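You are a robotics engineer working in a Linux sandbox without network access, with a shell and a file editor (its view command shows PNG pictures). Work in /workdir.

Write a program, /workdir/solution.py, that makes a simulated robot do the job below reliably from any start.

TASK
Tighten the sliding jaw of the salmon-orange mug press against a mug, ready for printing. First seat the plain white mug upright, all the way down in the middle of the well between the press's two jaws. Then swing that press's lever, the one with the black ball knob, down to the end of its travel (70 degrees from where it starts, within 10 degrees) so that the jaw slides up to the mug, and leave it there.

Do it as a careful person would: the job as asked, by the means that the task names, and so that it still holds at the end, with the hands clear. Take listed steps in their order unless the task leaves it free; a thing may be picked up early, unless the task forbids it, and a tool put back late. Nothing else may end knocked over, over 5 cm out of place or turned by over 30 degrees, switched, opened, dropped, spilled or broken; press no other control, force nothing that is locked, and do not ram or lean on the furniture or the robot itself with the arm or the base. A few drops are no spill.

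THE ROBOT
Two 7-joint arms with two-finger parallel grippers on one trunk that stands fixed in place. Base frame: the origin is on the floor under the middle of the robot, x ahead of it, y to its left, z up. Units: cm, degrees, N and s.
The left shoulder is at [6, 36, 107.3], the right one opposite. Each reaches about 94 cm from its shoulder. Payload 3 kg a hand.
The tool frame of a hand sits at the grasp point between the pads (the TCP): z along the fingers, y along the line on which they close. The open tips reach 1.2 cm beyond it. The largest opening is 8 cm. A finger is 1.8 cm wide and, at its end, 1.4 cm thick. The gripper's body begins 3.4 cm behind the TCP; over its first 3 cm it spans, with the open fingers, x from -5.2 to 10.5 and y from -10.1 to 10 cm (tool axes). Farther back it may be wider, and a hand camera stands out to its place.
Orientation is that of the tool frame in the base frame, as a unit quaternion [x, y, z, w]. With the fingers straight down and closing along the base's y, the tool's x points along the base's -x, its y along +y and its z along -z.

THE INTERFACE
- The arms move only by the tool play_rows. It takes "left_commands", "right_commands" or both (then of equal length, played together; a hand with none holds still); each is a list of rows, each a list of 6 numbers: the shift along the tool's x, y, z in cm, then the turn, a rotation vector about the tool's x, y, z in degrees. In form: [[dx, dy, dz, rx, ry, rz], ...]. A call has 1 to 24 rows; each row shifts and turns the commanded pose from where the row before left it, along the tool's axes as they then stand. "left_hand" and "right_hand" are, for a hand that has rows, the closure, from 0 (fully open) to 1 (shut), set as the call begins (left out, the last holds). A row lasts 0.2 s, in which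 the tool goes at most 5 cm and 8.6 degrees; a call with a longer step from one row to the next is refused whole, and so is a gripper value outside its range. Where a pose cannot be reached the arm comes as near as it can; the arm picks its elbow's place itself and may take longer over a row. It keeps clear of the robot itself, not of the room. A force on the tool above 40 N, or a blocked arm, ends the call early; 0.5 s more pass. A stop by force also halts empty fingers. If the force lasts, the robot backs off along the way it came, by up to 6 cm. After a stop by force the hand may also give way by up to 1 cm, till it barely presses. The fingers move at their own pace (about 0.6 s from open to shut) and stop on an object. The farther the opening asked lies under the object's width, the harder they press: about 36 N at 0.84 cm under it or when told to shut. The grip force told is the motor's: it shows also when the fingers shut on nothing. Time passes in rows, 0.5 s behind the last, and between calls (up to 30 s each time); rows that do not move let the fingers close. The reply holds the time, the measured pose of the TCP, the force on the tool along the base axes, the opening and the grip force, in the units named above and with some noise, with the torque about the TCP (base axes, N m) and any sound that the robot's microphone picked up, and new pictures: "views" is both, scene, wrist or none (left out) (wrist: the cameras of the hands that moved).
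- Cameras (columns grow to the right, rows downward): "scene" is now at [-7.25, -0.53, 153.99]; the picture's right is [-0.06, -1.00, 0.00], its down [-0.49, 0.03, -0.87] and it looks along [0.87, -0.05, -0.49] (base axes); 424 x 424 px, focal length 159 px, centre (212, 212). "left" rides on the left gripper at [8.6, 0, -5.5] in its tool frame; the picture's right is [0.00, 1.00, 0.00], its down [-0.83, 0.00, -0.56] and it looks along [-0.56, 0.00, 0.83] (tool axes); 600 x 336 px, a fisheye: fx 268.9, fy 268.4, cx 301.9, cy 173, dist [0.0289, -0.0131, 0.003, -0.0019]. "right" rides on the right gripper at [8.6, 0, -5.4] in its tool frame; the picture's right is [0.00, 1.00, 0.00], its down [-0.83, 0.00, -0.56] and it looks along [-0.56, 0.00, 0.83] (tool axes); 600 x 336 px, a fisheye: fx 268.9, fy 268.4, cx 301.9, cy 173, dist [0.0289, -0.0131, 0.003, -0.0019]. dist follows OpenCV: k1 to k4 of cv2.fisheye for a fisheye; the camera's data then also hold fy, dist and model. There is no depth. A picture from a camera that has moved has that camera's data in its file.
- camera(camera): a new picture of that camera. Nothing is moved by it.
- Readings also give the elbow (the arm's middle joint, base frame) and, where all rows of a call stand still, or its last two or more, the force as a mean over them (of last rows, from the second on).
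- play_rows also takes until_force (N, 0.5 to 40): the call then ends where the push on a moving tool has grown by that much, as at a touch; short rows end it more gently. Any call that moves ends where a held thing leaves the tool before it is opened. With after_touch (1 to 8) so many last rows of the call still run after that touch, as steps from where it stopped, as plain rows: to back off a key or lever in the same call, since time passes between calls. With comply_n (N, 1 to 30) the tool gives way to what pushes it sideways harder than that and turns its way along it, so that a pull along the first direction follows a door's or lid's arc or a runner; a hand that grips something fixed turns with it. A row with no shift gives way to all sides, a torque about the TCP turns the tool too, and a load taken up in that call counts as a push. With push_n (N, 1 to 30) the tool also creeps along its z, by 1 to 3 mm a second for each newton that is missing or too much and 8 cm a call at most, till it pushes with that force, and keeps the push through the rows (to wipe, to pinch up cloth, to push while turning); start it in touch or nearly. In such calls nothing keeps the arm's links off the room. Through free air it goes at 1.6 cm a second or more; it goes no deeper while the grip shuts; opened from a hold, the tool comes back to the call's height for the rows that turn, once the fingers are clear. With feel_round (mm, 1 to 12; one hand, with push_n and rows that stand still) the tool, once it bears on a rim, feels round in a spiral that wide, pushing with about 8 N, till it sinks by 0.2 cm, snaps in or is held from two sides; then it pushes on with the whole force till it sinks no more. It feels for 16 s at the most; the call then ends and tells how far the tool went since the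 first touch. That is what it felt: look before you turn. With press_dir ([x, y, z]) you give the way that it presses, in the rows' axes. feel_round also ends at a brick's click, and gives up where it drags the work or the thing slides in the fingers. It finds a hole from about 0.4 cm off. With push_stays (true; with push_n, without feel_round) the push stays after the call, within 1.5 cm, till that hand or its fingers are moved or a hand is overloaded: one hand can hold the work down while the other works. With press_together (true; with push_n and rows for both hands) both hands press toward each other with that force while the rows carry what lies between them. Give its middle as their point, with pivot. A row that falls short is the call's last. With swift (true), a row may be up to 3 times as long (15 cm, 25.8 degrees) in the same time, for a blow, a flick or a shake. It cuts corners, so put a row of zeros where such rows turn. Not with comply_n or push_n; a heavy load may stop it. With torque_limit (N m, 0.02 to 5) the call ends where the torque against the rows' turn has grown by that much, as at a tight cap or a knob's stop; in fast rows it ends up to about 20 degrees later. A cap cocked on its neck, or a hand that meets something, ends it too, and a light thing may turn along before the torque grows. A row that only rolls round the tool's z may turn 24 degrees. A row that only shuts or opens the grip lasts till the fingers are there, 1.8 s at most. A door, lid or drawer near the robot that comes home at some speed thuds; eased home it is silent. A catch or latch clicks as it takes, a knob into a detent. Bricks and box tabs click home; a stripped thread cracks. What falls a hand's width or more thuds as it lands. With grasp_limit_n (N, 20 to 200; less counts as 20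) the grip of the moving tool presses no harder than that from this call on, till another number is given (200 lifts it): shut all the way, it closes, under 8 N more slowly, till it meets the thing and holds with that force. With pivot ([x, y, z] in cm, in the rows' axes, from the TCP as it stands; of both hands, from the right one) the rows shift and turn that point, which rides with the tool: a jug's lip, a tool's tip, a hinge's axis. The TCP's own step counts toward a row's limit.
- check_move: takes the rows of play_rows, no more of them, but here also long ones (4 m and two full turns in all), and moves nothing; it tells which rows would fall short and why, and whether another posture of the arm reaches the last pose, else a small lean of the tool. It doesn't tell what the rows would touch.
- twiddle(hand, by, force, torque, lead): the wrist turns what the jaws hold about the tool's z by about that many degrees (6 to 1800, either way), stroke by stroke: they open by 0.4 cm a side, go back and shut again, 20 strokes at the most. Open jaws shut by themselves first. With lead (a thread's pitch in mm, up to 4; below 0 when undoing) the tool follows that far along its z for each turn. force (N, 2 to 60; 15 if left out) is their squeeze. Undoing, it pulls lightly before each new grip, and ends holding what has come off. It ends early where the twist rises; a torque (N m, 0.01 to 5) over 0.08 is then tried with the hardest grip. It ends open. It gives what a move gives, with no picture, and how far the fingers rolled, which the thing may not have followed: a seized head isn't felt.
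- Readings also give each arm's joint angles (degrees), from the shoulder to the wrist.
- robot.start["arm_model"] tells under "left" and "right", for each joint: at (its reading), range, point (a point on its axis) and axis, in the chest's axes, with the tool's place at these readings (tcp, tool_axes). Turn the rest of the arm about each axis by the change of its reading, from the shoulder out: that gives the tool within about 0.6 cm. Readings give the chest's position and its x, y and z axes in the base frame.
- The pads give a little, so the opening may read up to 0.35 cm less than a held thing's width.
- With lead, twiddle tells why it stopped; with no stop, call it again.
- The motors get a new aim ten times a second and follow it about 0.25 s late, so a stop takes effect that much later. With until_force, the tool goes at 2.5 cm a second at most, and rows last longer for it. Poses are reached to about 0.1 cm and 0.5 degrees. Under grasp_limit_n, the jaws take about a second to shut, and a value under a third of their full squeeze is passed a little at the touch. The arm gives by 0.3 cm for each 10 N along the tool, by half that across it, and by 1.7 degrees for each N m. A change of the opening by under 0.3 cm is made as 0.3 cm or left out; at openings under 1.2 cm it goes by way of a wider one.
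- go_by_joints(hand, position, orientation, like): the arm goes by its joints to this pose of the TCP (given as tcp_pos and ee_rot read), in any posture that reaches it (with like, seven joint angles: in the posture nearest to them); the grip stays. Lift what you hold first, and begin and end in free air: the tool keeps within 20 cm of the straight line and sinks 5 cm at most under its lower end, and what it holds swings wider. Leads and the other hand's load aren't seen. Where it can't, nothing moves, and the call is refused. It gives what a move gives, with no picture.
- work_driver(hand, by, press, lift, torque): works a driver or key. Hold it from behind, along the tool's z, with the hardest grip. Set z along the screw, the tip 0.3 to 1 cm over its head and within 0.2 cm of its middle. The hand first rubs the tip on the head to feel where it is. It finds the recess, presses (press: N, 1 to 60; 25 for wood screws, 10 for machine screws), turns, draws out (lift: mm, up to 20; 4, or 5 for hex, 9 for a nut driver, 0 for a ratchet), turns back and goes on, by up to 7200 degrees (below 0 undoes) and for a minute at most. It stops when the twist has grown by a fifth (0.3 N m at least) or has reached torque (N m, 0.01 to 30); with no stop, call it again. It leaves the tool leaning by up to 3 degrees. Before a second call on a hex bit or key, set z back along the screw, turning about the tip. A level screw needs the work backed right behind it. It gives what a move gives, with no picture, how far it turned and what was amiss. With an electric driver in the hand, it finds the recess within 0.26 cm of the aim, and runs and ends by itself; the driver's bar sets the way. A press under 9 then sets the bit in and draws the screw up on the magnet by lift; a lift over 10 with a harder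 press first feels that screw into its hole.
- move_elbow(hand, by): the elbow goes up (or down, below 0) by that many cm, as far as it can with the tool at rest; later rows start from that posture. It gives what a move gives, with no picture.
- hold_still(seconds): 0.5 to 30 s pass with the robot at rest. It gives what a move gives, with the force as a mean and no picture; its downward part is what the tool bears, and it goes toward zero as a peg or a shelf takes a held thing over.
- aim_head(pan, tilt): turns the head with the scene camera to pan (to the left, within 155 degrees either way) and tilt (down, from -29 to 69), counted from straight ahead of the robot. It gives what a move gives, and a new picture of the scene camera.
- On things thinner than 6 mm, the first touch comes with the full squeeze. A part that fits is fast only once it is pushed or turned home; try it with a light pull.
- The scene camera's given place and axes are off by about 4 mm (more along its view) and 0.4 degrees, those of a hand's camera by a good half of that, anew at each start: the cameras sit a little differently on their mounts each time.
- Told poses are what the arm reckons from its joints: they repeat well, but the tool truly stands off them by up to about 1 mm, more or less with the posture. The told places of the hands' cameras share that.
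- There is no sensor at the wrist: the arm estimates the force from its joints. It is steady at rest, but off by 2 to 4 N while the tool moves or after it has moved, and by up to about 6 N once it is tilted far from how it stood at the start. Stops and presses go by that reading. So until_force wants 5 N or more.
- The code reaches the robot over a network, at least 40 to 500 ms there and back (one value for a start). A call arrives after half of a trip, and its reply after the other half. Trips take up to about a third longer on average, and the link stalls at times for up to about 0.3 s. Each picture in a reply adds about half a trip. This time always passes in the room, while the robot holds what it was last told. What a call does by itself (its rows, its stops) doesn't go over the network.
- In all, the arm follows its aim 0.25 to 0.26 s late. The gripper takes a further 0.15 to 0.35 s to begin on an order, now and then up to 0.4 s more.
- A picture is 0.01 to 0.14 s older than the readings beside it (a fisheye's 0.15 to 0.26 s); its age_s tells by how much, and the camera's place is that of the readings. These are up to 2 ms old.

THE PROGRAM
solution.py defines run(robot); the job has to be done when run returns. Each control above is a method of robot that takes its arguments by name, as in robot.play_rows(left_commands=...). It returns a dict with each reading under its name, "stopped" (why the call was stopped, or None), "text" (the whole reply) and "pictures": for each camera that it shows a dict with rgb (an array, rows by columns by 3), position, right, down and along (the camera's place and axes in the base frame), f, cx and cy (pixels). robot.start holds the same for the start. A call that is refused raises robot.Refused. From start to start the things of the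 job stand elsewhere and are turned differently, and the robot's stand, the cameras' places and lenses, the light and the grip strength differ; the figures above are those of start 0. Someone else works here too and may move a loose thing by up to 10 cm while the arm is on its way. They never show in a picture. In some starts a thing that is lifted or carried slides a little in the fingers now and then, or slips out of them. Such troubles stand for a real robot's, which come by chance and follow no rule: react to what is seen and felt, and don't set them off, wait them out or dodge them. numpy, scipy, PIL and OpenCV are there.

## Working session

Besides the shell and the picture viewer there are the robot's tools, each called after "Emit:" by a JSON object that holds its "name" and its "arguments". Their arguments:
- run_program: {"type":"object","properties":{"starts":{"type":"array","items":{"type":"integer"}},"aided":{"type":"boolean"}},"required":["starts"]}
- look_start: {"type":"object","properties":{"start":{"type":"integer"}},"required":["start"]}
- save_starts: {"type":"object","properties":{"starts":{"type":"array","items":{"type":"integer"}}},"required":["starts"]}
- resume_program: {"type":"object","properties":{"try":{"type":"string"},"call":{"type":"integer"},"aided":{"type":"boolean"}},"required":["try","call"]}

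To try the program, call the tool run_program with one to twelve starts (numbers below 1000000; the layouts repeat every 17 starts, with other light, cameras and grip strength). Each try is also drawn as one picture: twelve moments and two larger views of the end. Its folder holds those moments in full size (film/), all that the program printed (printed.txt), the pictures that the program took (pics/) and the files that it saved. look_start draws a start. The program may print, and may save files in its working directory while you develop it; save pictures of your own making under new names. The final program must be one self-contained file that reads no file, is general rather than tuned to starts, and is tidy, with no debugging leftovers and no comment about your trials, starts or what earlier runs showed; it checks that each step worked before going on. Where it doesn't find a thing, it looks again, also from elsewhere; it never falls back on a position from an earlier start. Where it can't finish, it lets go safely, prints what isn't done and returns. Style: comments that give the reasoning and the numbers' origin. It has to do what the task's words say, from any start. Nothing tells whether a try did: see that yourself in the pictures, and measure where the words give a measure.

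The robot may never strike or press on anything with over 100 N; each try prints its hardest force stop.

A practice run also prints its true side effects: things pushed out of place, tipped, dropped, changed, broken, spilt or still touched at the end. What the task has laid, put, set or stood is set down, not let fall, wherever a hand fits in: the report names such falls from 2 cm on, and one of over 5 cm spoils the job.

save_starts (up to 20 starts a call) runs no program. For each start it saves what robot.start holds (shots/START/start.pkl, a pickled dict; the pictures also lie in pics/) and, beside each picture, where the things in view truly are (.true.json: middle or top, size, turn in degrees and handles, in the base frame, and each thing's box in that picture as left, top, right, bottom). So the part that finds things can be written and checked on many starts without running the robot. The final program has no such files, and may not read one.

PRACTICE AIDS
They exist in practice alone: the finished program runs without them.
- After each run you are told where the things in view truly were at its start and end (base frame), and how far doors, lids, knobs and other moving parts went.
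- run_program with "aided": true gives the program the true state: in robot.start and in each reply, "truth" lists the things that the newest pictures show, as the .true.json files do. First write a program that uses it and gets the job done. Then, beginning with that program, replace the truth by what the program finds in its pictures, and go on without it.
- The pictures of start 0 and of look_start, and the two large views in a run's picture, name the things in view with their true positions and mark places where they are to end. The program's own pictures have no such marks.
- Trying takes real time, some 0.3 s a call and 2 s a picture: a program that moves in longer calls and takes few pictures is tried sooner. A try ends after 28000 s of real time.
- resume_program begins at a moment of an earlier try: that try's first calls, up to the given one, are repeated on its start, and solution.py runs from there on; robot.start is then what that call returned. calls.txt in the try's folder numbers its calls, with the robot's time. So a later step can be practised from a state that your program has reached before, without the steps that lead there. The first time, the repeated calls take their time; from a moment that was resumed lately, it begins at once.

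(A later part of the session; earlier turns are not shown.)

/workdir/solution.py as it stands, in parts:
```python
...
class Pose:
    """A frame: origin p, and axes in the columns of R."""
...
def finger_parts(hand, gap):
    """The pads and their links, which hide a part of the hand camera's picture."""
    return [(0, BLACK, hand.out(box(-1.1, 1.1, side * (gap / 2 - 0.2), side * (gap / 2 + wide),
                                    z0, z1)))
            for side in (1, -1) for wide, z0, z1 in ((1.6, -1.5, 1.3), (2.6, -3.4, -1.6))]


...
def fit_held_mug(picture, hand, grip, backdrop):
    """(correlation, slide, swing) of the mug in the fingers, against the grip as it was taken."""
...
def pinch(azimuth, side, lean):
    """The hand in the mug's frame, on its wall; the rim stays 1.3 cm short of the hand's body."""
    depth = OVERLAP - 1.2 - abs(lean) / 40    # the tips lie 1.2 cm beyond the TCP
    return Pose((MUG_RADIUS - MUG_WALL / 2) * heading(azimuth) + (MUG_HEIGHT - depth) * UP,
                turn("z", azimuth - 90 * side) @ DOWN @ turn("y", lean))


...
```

Emit:
{"name": "run_program", "arguments": {"starts": [111,112,113,114,115,116,117,118]}}

```text
start 111: the program ran to its end; ended at 111 s after 54 calls; force stops 0; side effects: none; picture: runs/021_start111/film.png
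truly, at the start (base frame, cm): blank mug middle [42.0, -66.1, 92.7], turned -30.0 degrees; mug press well top [58.0, -52.3, 94.0], turned -135.0 degrees; mug press clamp lever middle [50.2, -60.1, 106.2], turned to 0.0 degrees (shut 0.0, open 70.0); mug press jaw middle [53.2, -57.1, 98.3], slid to 0.0 (shut -0.1, open 2.3); mug press start button middle [45.3, -52.4, 91.0], slid to -0.0 (shut 0.0, open 0.4); foil press lever middle [33.0, -92.4, 128.9], turned to -0.0 degrees (shut 0.0, open 80.0); mug press power switch middle [56.5, -39.6, 90.5], turned to -25.0 degrees (shut -25.0, open 25.0); foil press ram middle [29.0, -88.4, 102.9], slid to -0.0 (shut -0.1, open 5.1)
truly, at the end (base frame, cm): blank mug middle [59.3, -53.6, 98.8], turned -49.0 degrees; mug press well top [58.0, -52.3, 94.0], turned -135.0 degrees; mug press clamp lever middle [44.2, -54.1, 101.2], turned to 61.0 degrees (shut 0.0, open 70.0); mug press jaw middle [54.5, -55.8, 98.3], slid to 1.79 (shut -0.1, open 2.3); mug press start button middle [45.3, -52.4, 91.0], slid to -0.0 (shut 0.0, open 0.4); mug press power switch middle [56.5, -39.6, 90.5], turned to -25.0 degrees (shut -25.0, open 25.0); bandana middle [77.1, -29.0, 88.0], its own corners [[77.1, -10.6, 88.0], [58.7, -29.0, 88.0], [77.1, -47.4, 88.0], [95.5, -29.0, 88.0]], 100% lying open
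truly, parts that move: mug press clamp lever turns from 0 (shut) to 70 (open) degrees: 0 at the start, 0 to 61.4 on the way, 61 at the end; mug press jaw slides from -1 (shut) to 23 (open) mm: 0 at the start, 0 to 18 on the way, 17.9 at the end; mug press start button slides from 0 (shut) to 4 (open) mm: -0 at the start, -0 to -0 on the way, -0 at the end; foil press lever turns from 0 (shut) to 80 (open) degrees: -0 at the start, -0 to -0 on the way, -0 at the end; mug press power switch turns from -25 (shut) to 25 (open) degrees: -25 at the start, -25 to -25 on the way, -25 at the end; foil press ram slides from -1 (shut) to 51 (open) mm: -0 at the start, -0 to -0 on the way, -0 at the end; foil press power switch turns from -25 (shut) to 25 (open) degrees: -25 at the start, -25 to -25 on the way, -25 at the end; foil press table slides from 0 (shut) to 100 (open) mm: 0 at the start, 0 to 0 on the way, 0 at the end
Done: the mug is seated and clamped, the lever down by 60 degrees.

start 112: the program ran to its end; ended at 123 s after 54 calls; force stops 0; side effects: none; picture: runs/021_start112/film.png
truly, at the start (base frame, cm): blank mug middle [67.2, 35.4, 92.7], turned 88.0 degrees; mug press well top [52.3, 50.9, 94.0], turned -45.0 degrees; mug press clamp lever middle [60.1, 43.1, 106.2], turned to 0.0 degrees (shut 0.0, open 70.0); mug press jaw middle [57.1, 46.2, 98.3], slid to 0.0 (shut -0.1, open 2.3); mug press power switch middle [39.6, 49.5, 90.5], turned to -25.0 degrees (shut -25.0, open 25.0); mug press start button middle [52.4, 38.2, 91.0], slid to -0.0 (shut 0.0, open 0.4)
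truly, at the end (base frame, cm): blank mug middle [53.6, 52.2, 98.8], turned 40.0 degrees; mug press well top [52.3, 50.9, 94.0], turned -45.0 degrees; mug press clamp lever middle [54.1, 37.2, 101.2], turned to 61.1 degrees (shut 0.0, open 70.0); mug press jaw middle [55.8, 47.5, 98.3], slid to 1.79 (shut -0.1, open 2.3); mug press start button middle [52.4, 38.2, 91.0], slid to -0.0 (shut 0.0, open 0.4); mug press power switch middle [39.6, 49.5, 90.5], turned to -25.0 degrees (shut -25.0, open 25.0); bandana middle [29.0, 70.0, 88.0], its own corners [[10.6, 70.0, 88.0], [29.0, 51.6, 88.0], [47.4, 70.0, 88.0], [29.0, 88.4, 88.0]], 100% lying open
truly, parts that move: mug press clamp lever turns from 0 (shut) to 70 (open) degrees: 0 at the start, 0 to 61.5 on the way, 61.1 at the end; mug press jaw slides from -1 (shut) to 23 (open) mm: 0 at the start, 0 to 18 on the way, 17.9 at the end; mug press power switch turns from -25 (shut) to 25 (open) degrees: -25 at the start, -25 to -25 on the way, -25 at the end; mug press start button slides from 0 (shut) to 4 (open) mm: -0 at the start, -0 to -0 on the way, -0 at the end; foil press lever turns from 0 (shut) to 80 (open) degrees: -0 at the start, -0 to -0 on the way, -0 at the end; foil press ram slides from -1 (shut) to 51 (open) mm: -0 at the start, -0 to -0 on the way, -0 at the end; foil press power switch turns from -25 (shut) to 25 (open) degrees: -25 at the start, -25 to -25 on the way, -25 at the end; foil press table slides from 0 (shut) to 100 (open) mm: 0 at the start, 0 to 0 on the way, 0 at the end
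Done: the mug is seated and clamped, the lever down by 61 degrees.

start 113: the program ran to its end; ended at 114 s after 54 calls; force stops 0; side effects: none; picture: runs/021_start113/film.png
truly, at the start (base frame, cm): blank mug middle [69.0, 31.5, 92.7], turned 39.0 degrees; mug press well top [55.9, 47.4, 94.0], turned -45.0 degrees; mug press clamp lever middle [63.6, 39.6, 106.2], turned to 0.0 degrees (shut 0.0, open 70.0); mug press power switch middle [43.1, 45.9, 90.5], turned to -25.0 degrees (shut -25.0, open 25.0); mug press jaw middle [60.6, 42.7, 98.3], slid to 0.0 (shut -0.1, open 2.3)
truly, at the end (base frame, cm): blank mug middle [57.2, 48.7, 98.8], turned 37.0 degrees; mug press well top [55.9, 47.4, 94.0], turned -45.0 degrees; mug press clamp lever middle [57.6, 33.6, 101.1], turned to 61.6 degrees (shut 0.0, open 70.0); mug press jaw middle [59.3, 43.9, 98.3], slid to 1.8 (shut -0.1, open 2.3); mug press start button middle [55.9, 34.7, 91.0], slid to -0.0 (shut 0.0, open 0.4); mug press power switch middle [43.1, 45.9, 90.5], turned to -25.0 degrees (shut -25.0, open 25.0); bandana middle [32.5, 66.5, 88.0], its own corners [[14.1, 66.5, 88.0], [32.5, 48.1, 88.0], [50.9, 66.5, 88.0], [32.5, 84.9, 88.0]], 100% lying open
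truly, parts that move: mug press clamp lever turns from 0 (shut) to 70 (open) degrees: 0 at the start, 0 to 61.9 on the way, 61.6 at the end; mug press power switch turns from -25 (shut) to 25 (open) degrees: -25 at the start, -25 to -25 on the way, -25 at the end; mug press jaw slides from -1 (shut) to 23 (open) mm: 0 at the start, 0 to 18.1 on the way, 18 at the end; mug press start button slides from 0 (shut) to 4 (open) mm: -0 at the start, -0 to -0 on the way, -0 at the end; foil press lever turns from 0 (shut) to 80 (open) degrees: -0 at the start, -0 to -0 on the way, -0 at the end; foil press ram slides from -1 (shut) to 51 (open) mm: -0 at the start, -0 to -0 on the way, -0 at the end; foil press power switch turns from -25 (shut) to 25 (open) degrees: -25 at the start, -25 to -25 on the way, -25 at the end; foil press table slides from 0 (shut) to 100 (open) mm: 0 at the start, 0 to 0 on the way, 0 at the end
Done: the mug is seated and clamped, the lever down by 61 degrees.

start 114: the program ran to its end; ended at 112 s after 55 calls; force stops 0; side effects: none; picture: runs/021_start114/film.png
truly, at the start (base frame, cm): blank mug middle [73.4, -29.7, 92.7], turned 95.0 degrees; mug press well top [78.0, -6.0, 94.0], turned -90.0 degrees; mug press clamp lever middle [78.0, -17.0, 106.2], turned to 0.0 degrees (shut 0.0, open 70.0); foil press lever middle [88.7, -52.0, 128.9], turned to -0.0 degrees (shut 0.0, open 80.0); foil press power switch middle [67.5, -46.0, 90.3], turned to -25.0 degrees (shut -25.0, open 25.0); foil press ram middle [83.0, -52.0, 102.9], slid to -0.0 (shut -0.1, open 5.1); mug press jaw middle [78.0, -12.7, 98.3], slid to 0.0 (shut -0.1, open 2.3); mug press start button middle [69.1, -15.0, 91.0], slid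 to -0.0 (shut 0.0, open 0.4)
truly, at the end (base frame, cm): blank mug middle [79.9, -5.8, 98.8], turned -1.0 degrees; mug press well top [78.0, -6.0, 94.0], turned -90.0 degrees; mug press clamp lever middle [69.5, -17.0, 101.2], turned to 61.2 degrees (shut 0.0, open 70.0); mug press jaw middle [78.0, -10.9, 98.3], slid to 1.79 (shut -0.1, open 2.3); mug press start button middle [69.1, -15.0, 91.0], slid to -0.0 (shut 0.0, open 0.4); mug press power switch middle [68.0, 2.0, 90.5], turned to -25.0 degrees (shut -25.0, open 25.0)
truly, parts that move: mug press clamp lever turns from 0 (shut) to 70 (open) degrees: 0 at the start, 0 to 61.6 on the way, 61.2 at the end; foil press lever turns from 0 (shut) to 80 (open) degrees: -0 at the start, -0 to -0 on the way, -0 at the end; foil press power switch turns from -25 (shut) to 25 (open) degrees: -25 at the start, -25 to -25 on the way, -25 at the end; foil press ram slides from -1 (shut) to 51 (open) mm: -0 at the start, -0 to -0 on the way, -0 at the end; mug press jaw slides from -1 (shut) to 23 (open) mm: 0 at the start, 0 to 18 on the way, 17.9 at the end; mug press start button slides from 0 (shut) to 4 (open) mm: -0 at the start, -0 to -0 on the way, -0 at the end; mug press power switch turns from -25 (shut) to 25 (open) degrees: -25 at the start, -25 to -25 on the way, -25 at the end; foil press table slides from 0 (shut) to 100 (open) mm: 0 at the start, 0 to 0 on the way, 0 at the end
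Done: the mug is seated and clamped, the lever down by 61 degrees.

start 115: the program ran to its end; ended at 147 s after 73 calls; force stops 0; side effects: none; picture: runs/021_start115/film.png
truly, at the start (base frame, cm): blank mug middle [18.8, 69.1, 92.7], turned -78.0 degrees; mug press well top [1.0, 73.0, 94.0], turned 0.0 degrees; mug press clamp lever middle [12.0, 73.0, 106.2], turned to 0.0 degrees (shut 0.0, open 70.0); paint bottle middle [9.1, 103.6, 150.0], turned -6.0 degrees; paint bottle middle [-2.0, 103.9, 150.0], turned -17.0 degrees; paint bottle middle [9.1, 109.5, 150.0], turned 4.0 degrees; mug press jaw middle [7.7, 73.0, 98.3], slid to 0.0 (shut -0.1, open 2.3); paint bottle middle [-13.3, 104.4, 150.0], turned -3.0 degrees; paint bottle middle [-7.0, 109.7, 150.0], turned 8.0 degrees; foil press lever middle [47.0, 83.7, 128.9], turned to -0.0 degrees (shut 0.0, open 80.0); paint bottle middle [-18.2, 109.5, 150.0], turned 4.0 degrees; paint bottle middle [-24.3, 103.8, 150.0], turned -3.0 degrees
truly, at the end (base frame, cm): blank mug middle [1.0, 71.1, 98.8], turned -87.0 degrees; mug press well top [1.0, 73.0, 94.0], turned 0.0 degrees; mug press clamp lever middle [12.0, 64.5, 101.2], turned to 61.0 degrees (shut 0.0, open 70.0); mug press jaw middle [5.9, 73.0, 98.3], slid to 1.79 (shut -0.1, open 2.3); mug press start button middle [10.0, 64.1, 91.0], slid to -0.0 (shut 0.0, open 0.4); mug press power switch middle [-7.0, 63.0, 90.5], turned to -25.0 degrees (shut -25.0, open 25.0); bandana middle [-29.0, 70.0, 88.0], its own corners [[-42.0, 57.0, 88.0], [-16.0, 57.0, 88.0], [-16.0, 83.0, 88.0], [-42.0, 83.0, 88.0]], 100% lying open
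truly, parts that move: mug press clamp lever turns from 0 (shut) to 70 (open) degrees: 0 at the start, 0 to 61.3 on the way, 61 at the end; mug press jaw slides from -1 (shut) to 23 (open) mm: 0 at the start, 0 to 17.9 on the way, 17.9 at the end; foil press lever turns from 0 (shut) to 80 (open) degrees: -0 at the start, -0 to -0 on the way, -0 at the end; mug press power switch turns from -25 (shut) to 25 (open) degrees: -25 at the start, -25 to -25 on the way, -25 at the end; mug press start button slides from 0 (shut) to 4 (open) mm: -0 at the start, -0 to -0 on the way, -0 at the end; foil press ram slides from -1 (shut) to 51 (open) mm: -0 at the start, -0 to -0 on the way, -0 at the end; foil press power switch turns from -25 (shut) to 25 (open) degrees: -25 at the start, -25 to -25 on the way, -25 at the end; foil press table slides from 0 (shut) to 100 (open) mm: 0 at the start, 0 to 0 on the way, 0 at the end
Done: the mug is seated and clamped, the lever down by 61 degrees.

start 116: the program ran to its end; ended at 182 s after 74 calls; force stops 0; side effects: none; picture: runs/021_start116/film.png
truly, at the start (base frame, cm): blank mug middle [74.6, 38.6, 92.7], turned 138.0 degrees; mug press well top [52.3, 58.0, 94.0], turned -45.0 degrees; mug press clamp lever middle [60.1, 50.2, 106.2], turned to 0.0 degrees (shut 0.0, open 70.0)
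truly, at the end (base frame, cm): blank mug middle [53.6, 59.3, 98.8], turned 40.0 degrees; mug press well top [52.3, 58.0, 94.0], turned -45.0 degrees; mug press clamp lever middle [54.1, 44.2, 101.2], turned to 61.1 degrees (shut 0.0, open 70.0); mug press jaw middle [55.8, 54.5, 98.3], slid to 1.79 (shut -0.1, open 2.3); mug press start button middle [52.4, 45.3, 91.0], slid to -0.0 (shut 0.0, open 0.4); mug press power switch middle [39.6, 56.5, 90.5], turned to -25.0 degrees (shut -25.0, open 25.0); bandana middle [29.0, 77.1, 88.0], its own corners [[10.6, 77.1, 88.0], [29.0, 58.7, 88.0], [47.4, 77.1, 88.0], [29.0, 95.5, 88.0]], 100% lying open
truly, parts that move: mug press clamp lever turns from 0 (shut) to 70 (open) degrees: 0 at the start, 0 to 61.5 on the way, 61.1 at the end; mug press jaw slides from -1 (shut) to 23 (open) mm: 0 at the start, 0 to 18 on the way, 17.9 at the end; mug press start button slides from 0 (shut) to 4 (open) mm: -0 at the start, -0 to -0 on the way, -0 at the end; mug press power switch turns from -25 (shut) to 25 (open) degrees: -25 at the start, -25 to -25 on the way, -25 at the end; foil press lever turns from 0 (shut) to 80 (open) degrees: -0 at the start, -0 to -0 on the way, -0 at the end; foil press ram slides from -1 (shut) to 51 (open) mm: -0 at the start, -0 to -0 on the way, -0 at the end; foil press power switch turns from -25 (shut) to 25 (open) degrees: -25 at the start, -25 to -25 on the way, -25 at the end; foil press table slides from 0 (shut) to 100 (open) mm: 0 at the start, 0 to 0 on the way, 0 at the end
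Done: the mug is seated and clamped, the lever down by 61 degrees.

start 117: the program ran to its end; ended at 138 s after 56 calls; force stops 0; side effects: none; picture: runs/021_start117/film.png
truly, at the start (base frame, cm): blank mug middle [76.2, -25.9, 92.7], turned 104.0 degrees; mug press well top [73.0, -1.0, 94.0], turned -90.0 degrees; mug press clamp lever middle [73.0, -12.0, 106.2], turned to 0.0 degrees (shut 0.0, open 70.0); foil press lever middle [83.7, -47.0, 128.9], turned to -0.0 degrees (shut 0.0, open 80.0); foil press ram middle [78.0, -47.0, 102.9], slid to -0.0 (shut -0.1, open 5.1); foil press power switch middle [62.5, -41.0, 90.3], turned to -25.0 degrees (shut -25.0, open 25.0); foil press table middle [76.9, -47.0, 94.2], slid to 0.0 (shut 0.0, open 10.0)
truly, at the end (base frame, cm): blank mug middle [74.8, -1.1, 98.8], turned -11.0 degrees; mug press well top [73.0, -1.0, 94.0], turned -90.0 degrees; mug press clamp lever middle [64.5, -12.0, 101.0], turned to 62.0 degrees (shut 0.0, open 70.0); mug press jaw middle [73.0, -5.9, 98.3], slid to 1.82 (shut -0.1, open 2.3); mug press start button middle [64.1, -10.0, 91.0], slid to -0.0 (shut 0.0, open 0.4); mug press power switch middle [63.0, 7.0, 90.5], turned to -25.0 degrees (shut -25.0, open 25.0); bandana middle [70.0, 29.0, 88.0], its own corners [[57.0, 42.0, 88.0], [57.0, 16.0, 88.0], [83.0, 16.0, 88.0], [83.0, 42.0, 88.0]], 100% lying open
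truly, parts that move: mug press clamp lever turns from 0 (shut) to 70 (open) degrees: 0 at the start, 0 to 62.4 on the way, 62 at the end; foil press lever turns from 0 (shut) to 80 (open) degrees: -0 at the start, -0 to -0 on the way, -0 at the end; foil press ram slides from -1 (shut) to 51 (open) mm: -0 at the start, -0 to -0 on the way, -0 at the end; foil press power switch turns from -25 (shut) to 25 (open) degrees: -25 at the start, -25 to -25 on the way, -25 at the end; foil press table slides from 0 (shut) to 100 (open) mm: 0 at the start, 0 to 0 on the way, 0 at the end; mug press jaw slides from -1 (shut) to 23 (open) mm: 0 at the start, 0 to 18.3 on the way, 18.2 at the end; mug press start button slides from 0 (shut) to 4 (open) mm: -0 at the start, -0 to -0 on the way, -0 at the end; mug press power switch turns from -25 (shut) to 25 (open) degrees: -25 at the start, -25 to -25 on the way, -25 at the end
Done: the mug is seated and clamped, the lever down by 61 degrees.

start 118: the program ran to its end; ended at 125 s after 57 calls; force stops 0; side effects: none; picture: runs/021_start118/film.png
truly, at the start (base frame, cm): blank mug middle [35.0, -62.3, 92.7], turned -77.0 degrees; mug press well top [50.9, -52.3, 94.0], turned -135.0 degrees; mug press clamp lever middle [43.1, -60.1, 106.2], turned to 0.0 degrees (shut 0.0, open 70.0); mug press jaw middle [46.2, -57.1, 98.3], slid to 0.0 (shut -0.1, open 2.3); mug press start button middle [38.2, -52.4, 91.0], slid to -0.0 (shut 0.0, open 0.4); mug press power switch middle [49.5, -39.6, 90.5], turned to -25.0 degrees (shut -25.0, open 25.0)
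truly, at the end (base frame, cm): blank mug middle [52.1, -53.7, 98.8], turned -56.0 degrees; mug press well top [50.9, -52.3, 94.0], turned -135.0 degrees; mug press clamp lever middle [37.1, -54.1, 101.0], turned to 62.0 degrees (shut 0.0, open 70.0); mug press jaw middle [47.5, -55.8, 98.3], slid to 1.82 (shut -0.1, open 2.3); mug press start button middle [38.2, -52.4, 91.0], slid to -0.0 (shut 0.0, open 0.4); mug press power switch middle [49.5, -39.6, 90.5], turned to -25.0 degrees (shut -25.0, open 25.0); bandana middle [70.0, -29.0, 88.0], its own corners [[70.0, -10.6, 88.0], [51.6, -29.0, 88.0], [70.0, -47.4, 88.0], [88.4, -29.0, 88.0]], 100% lying open
truly, parts that move: mug press clamp lever turns from 0 (shut) to 70 (open) degrees: 0 at the start, 0 to 62.4 on the way, 62 at the end; mug press jaw slides from -1 (shut) to 23 (open) mm: 0 at the start, 0 to 18.3 on the way, 18.2 at the end; mug press start button slides from 0 (shut) to 4 (open) mm: -0 at the start, -0 to -0 on the way, -0 at the end; mug press power switch turns from -25 (shut) to 25 (open) degrees: -25 at the start, -25 to -25 on the way, -25 at the end; foil press lever turns from 0 (shut) to 80 (open) degrees: -0 at the start, -0 to -0 on the way, -0 at the end; foil press ram slides from -1 (shut) to 51 (open) mm: -0 at the start, -0 to -0 on the way, -0 at the end; foil press power switch turns from -25 (shut) to 25 (open) degrees: -25 at the start, -25 to -25 on the way, -25 at the end; foil press table slides from 0 (shut) to 100 (open) mm: 0 at the start, 0 to 0 on the way, 0 at the end
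Done: the mug is seated and clamped, the lever down by 62 degrees.
```

View /workdir/runs/020_start106/film.png

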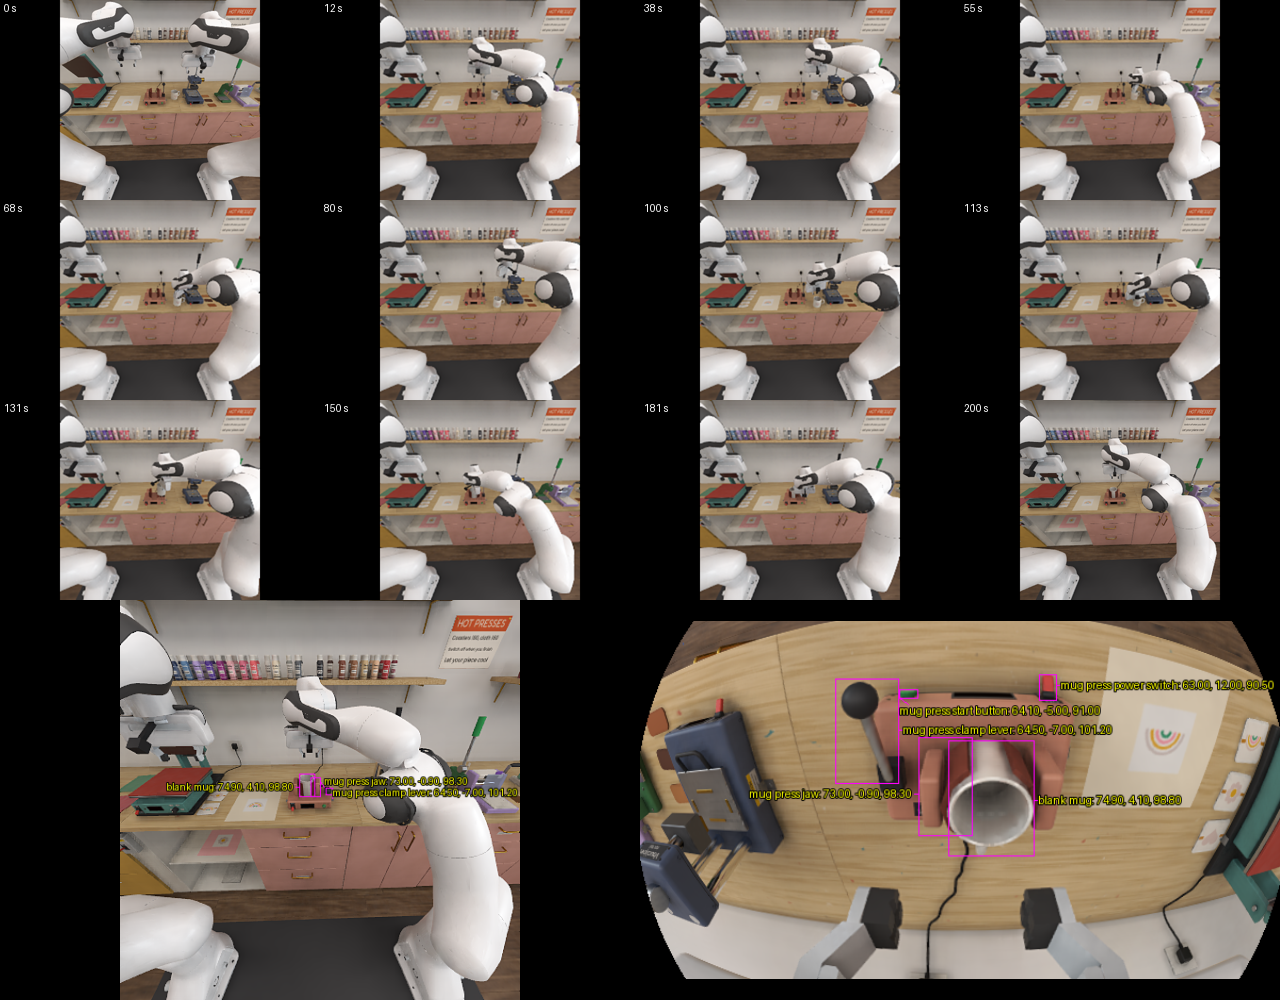

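```bash
cd /workdir && md5sum solution.py runs/021_start118/solution.py && ls runs/021_start118/pics | head -8 && cat > t20.py <<'EOF'
import glob,json
from dev.main import *
from PIL import Image
for d in sorted(glob.glob('runs/02[01]_*')):
    out=[]
    for f in sorted(glob.glob(d+'/pics/*.json')):
        if 'scene' in f or 'true' in f or f.split('/')[-1].startswith('000'): continue
        j=json.load(open(f)); j=j.get('camera',j) if isinstance(j.get('camera'),dict) else j
        pic=dict(j,rgb=np.array(Image.open(f[:-5]+'.png').convert('RGB')),position=np.array(j['position']))
        r,dn,al=(np.array(j[k]) for k in('right','down','along'))
        s,c=0.559,0.829
        R=np.c_[-s*al-c*dn,r,c*al-s*dn]; R=Rotation.from_matrix(R).as_matrix()
        hand=Pose(pic['position']-R@[8.6,0,-5.45],R)
        if hand.p[2]>117 or 103.5<hand.p[2]<108: continue
        pic['fingers']=finger_parts(hand,0.5)
        lean=min((0,12,-12,24,-24),key=lambda l:abs(pinch(0,1,l).R[2,0]-hand.R[2,0]))
        sc=max(fit_held_mug(pic,hand,pinch(0,side,lean),[]) for side in (1,-1))
        out.append(('|' if hand.p[2]<96.8 else '')+'%.1f'%sc[1]+('?' if sc[0]<.25 else ''))
    print(d[9:],' '.join(out))
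EOF
python t20.py
```

```text
7d0722cf22f2cc8e05ddc4c498973f0d  solution.py
7d0722cf22f2cc8e05ddc4c498973f0d  runs/021_start118/solution.py
000_left.json
000_left.png
000_right.json
000_right.png
000_scene.json
000_scene.png
006_right.json
006_right.png
start102 |0.2 0.1 -0.1
start103 |-0.1 0.5 |0.3 0.2 0.1
start104 |0.2 0.4 0.2
start105 |0.1 0.1 |0.2 0.2 0.1
start106 |0.0 -0.1 |-0.4 -0.0 -0.2
start107 |-0.2? 0.3 |0.3 0.3 0.1
start108 |-0.2 -0.1 |0.0 -0.1 -0.3
start109 |0.3 0.3 0.1
start110 |-0.5 -0.5 -0.5
start111 |0.2 0.2 -0.0
start112 |0.2 0.3 0.0
start113 |0.4 0.3 0.1
start114 |-0.1 -0.1 -0.3
start115 |-0.3 -0.3 |-0.3 -0.2 -0.2
start116 |0.5 0.5 |0.4 0.5 0.2
start117 |-0.5 -0.5 -0.7
start118 |-0.8 0.1 -0.1
```

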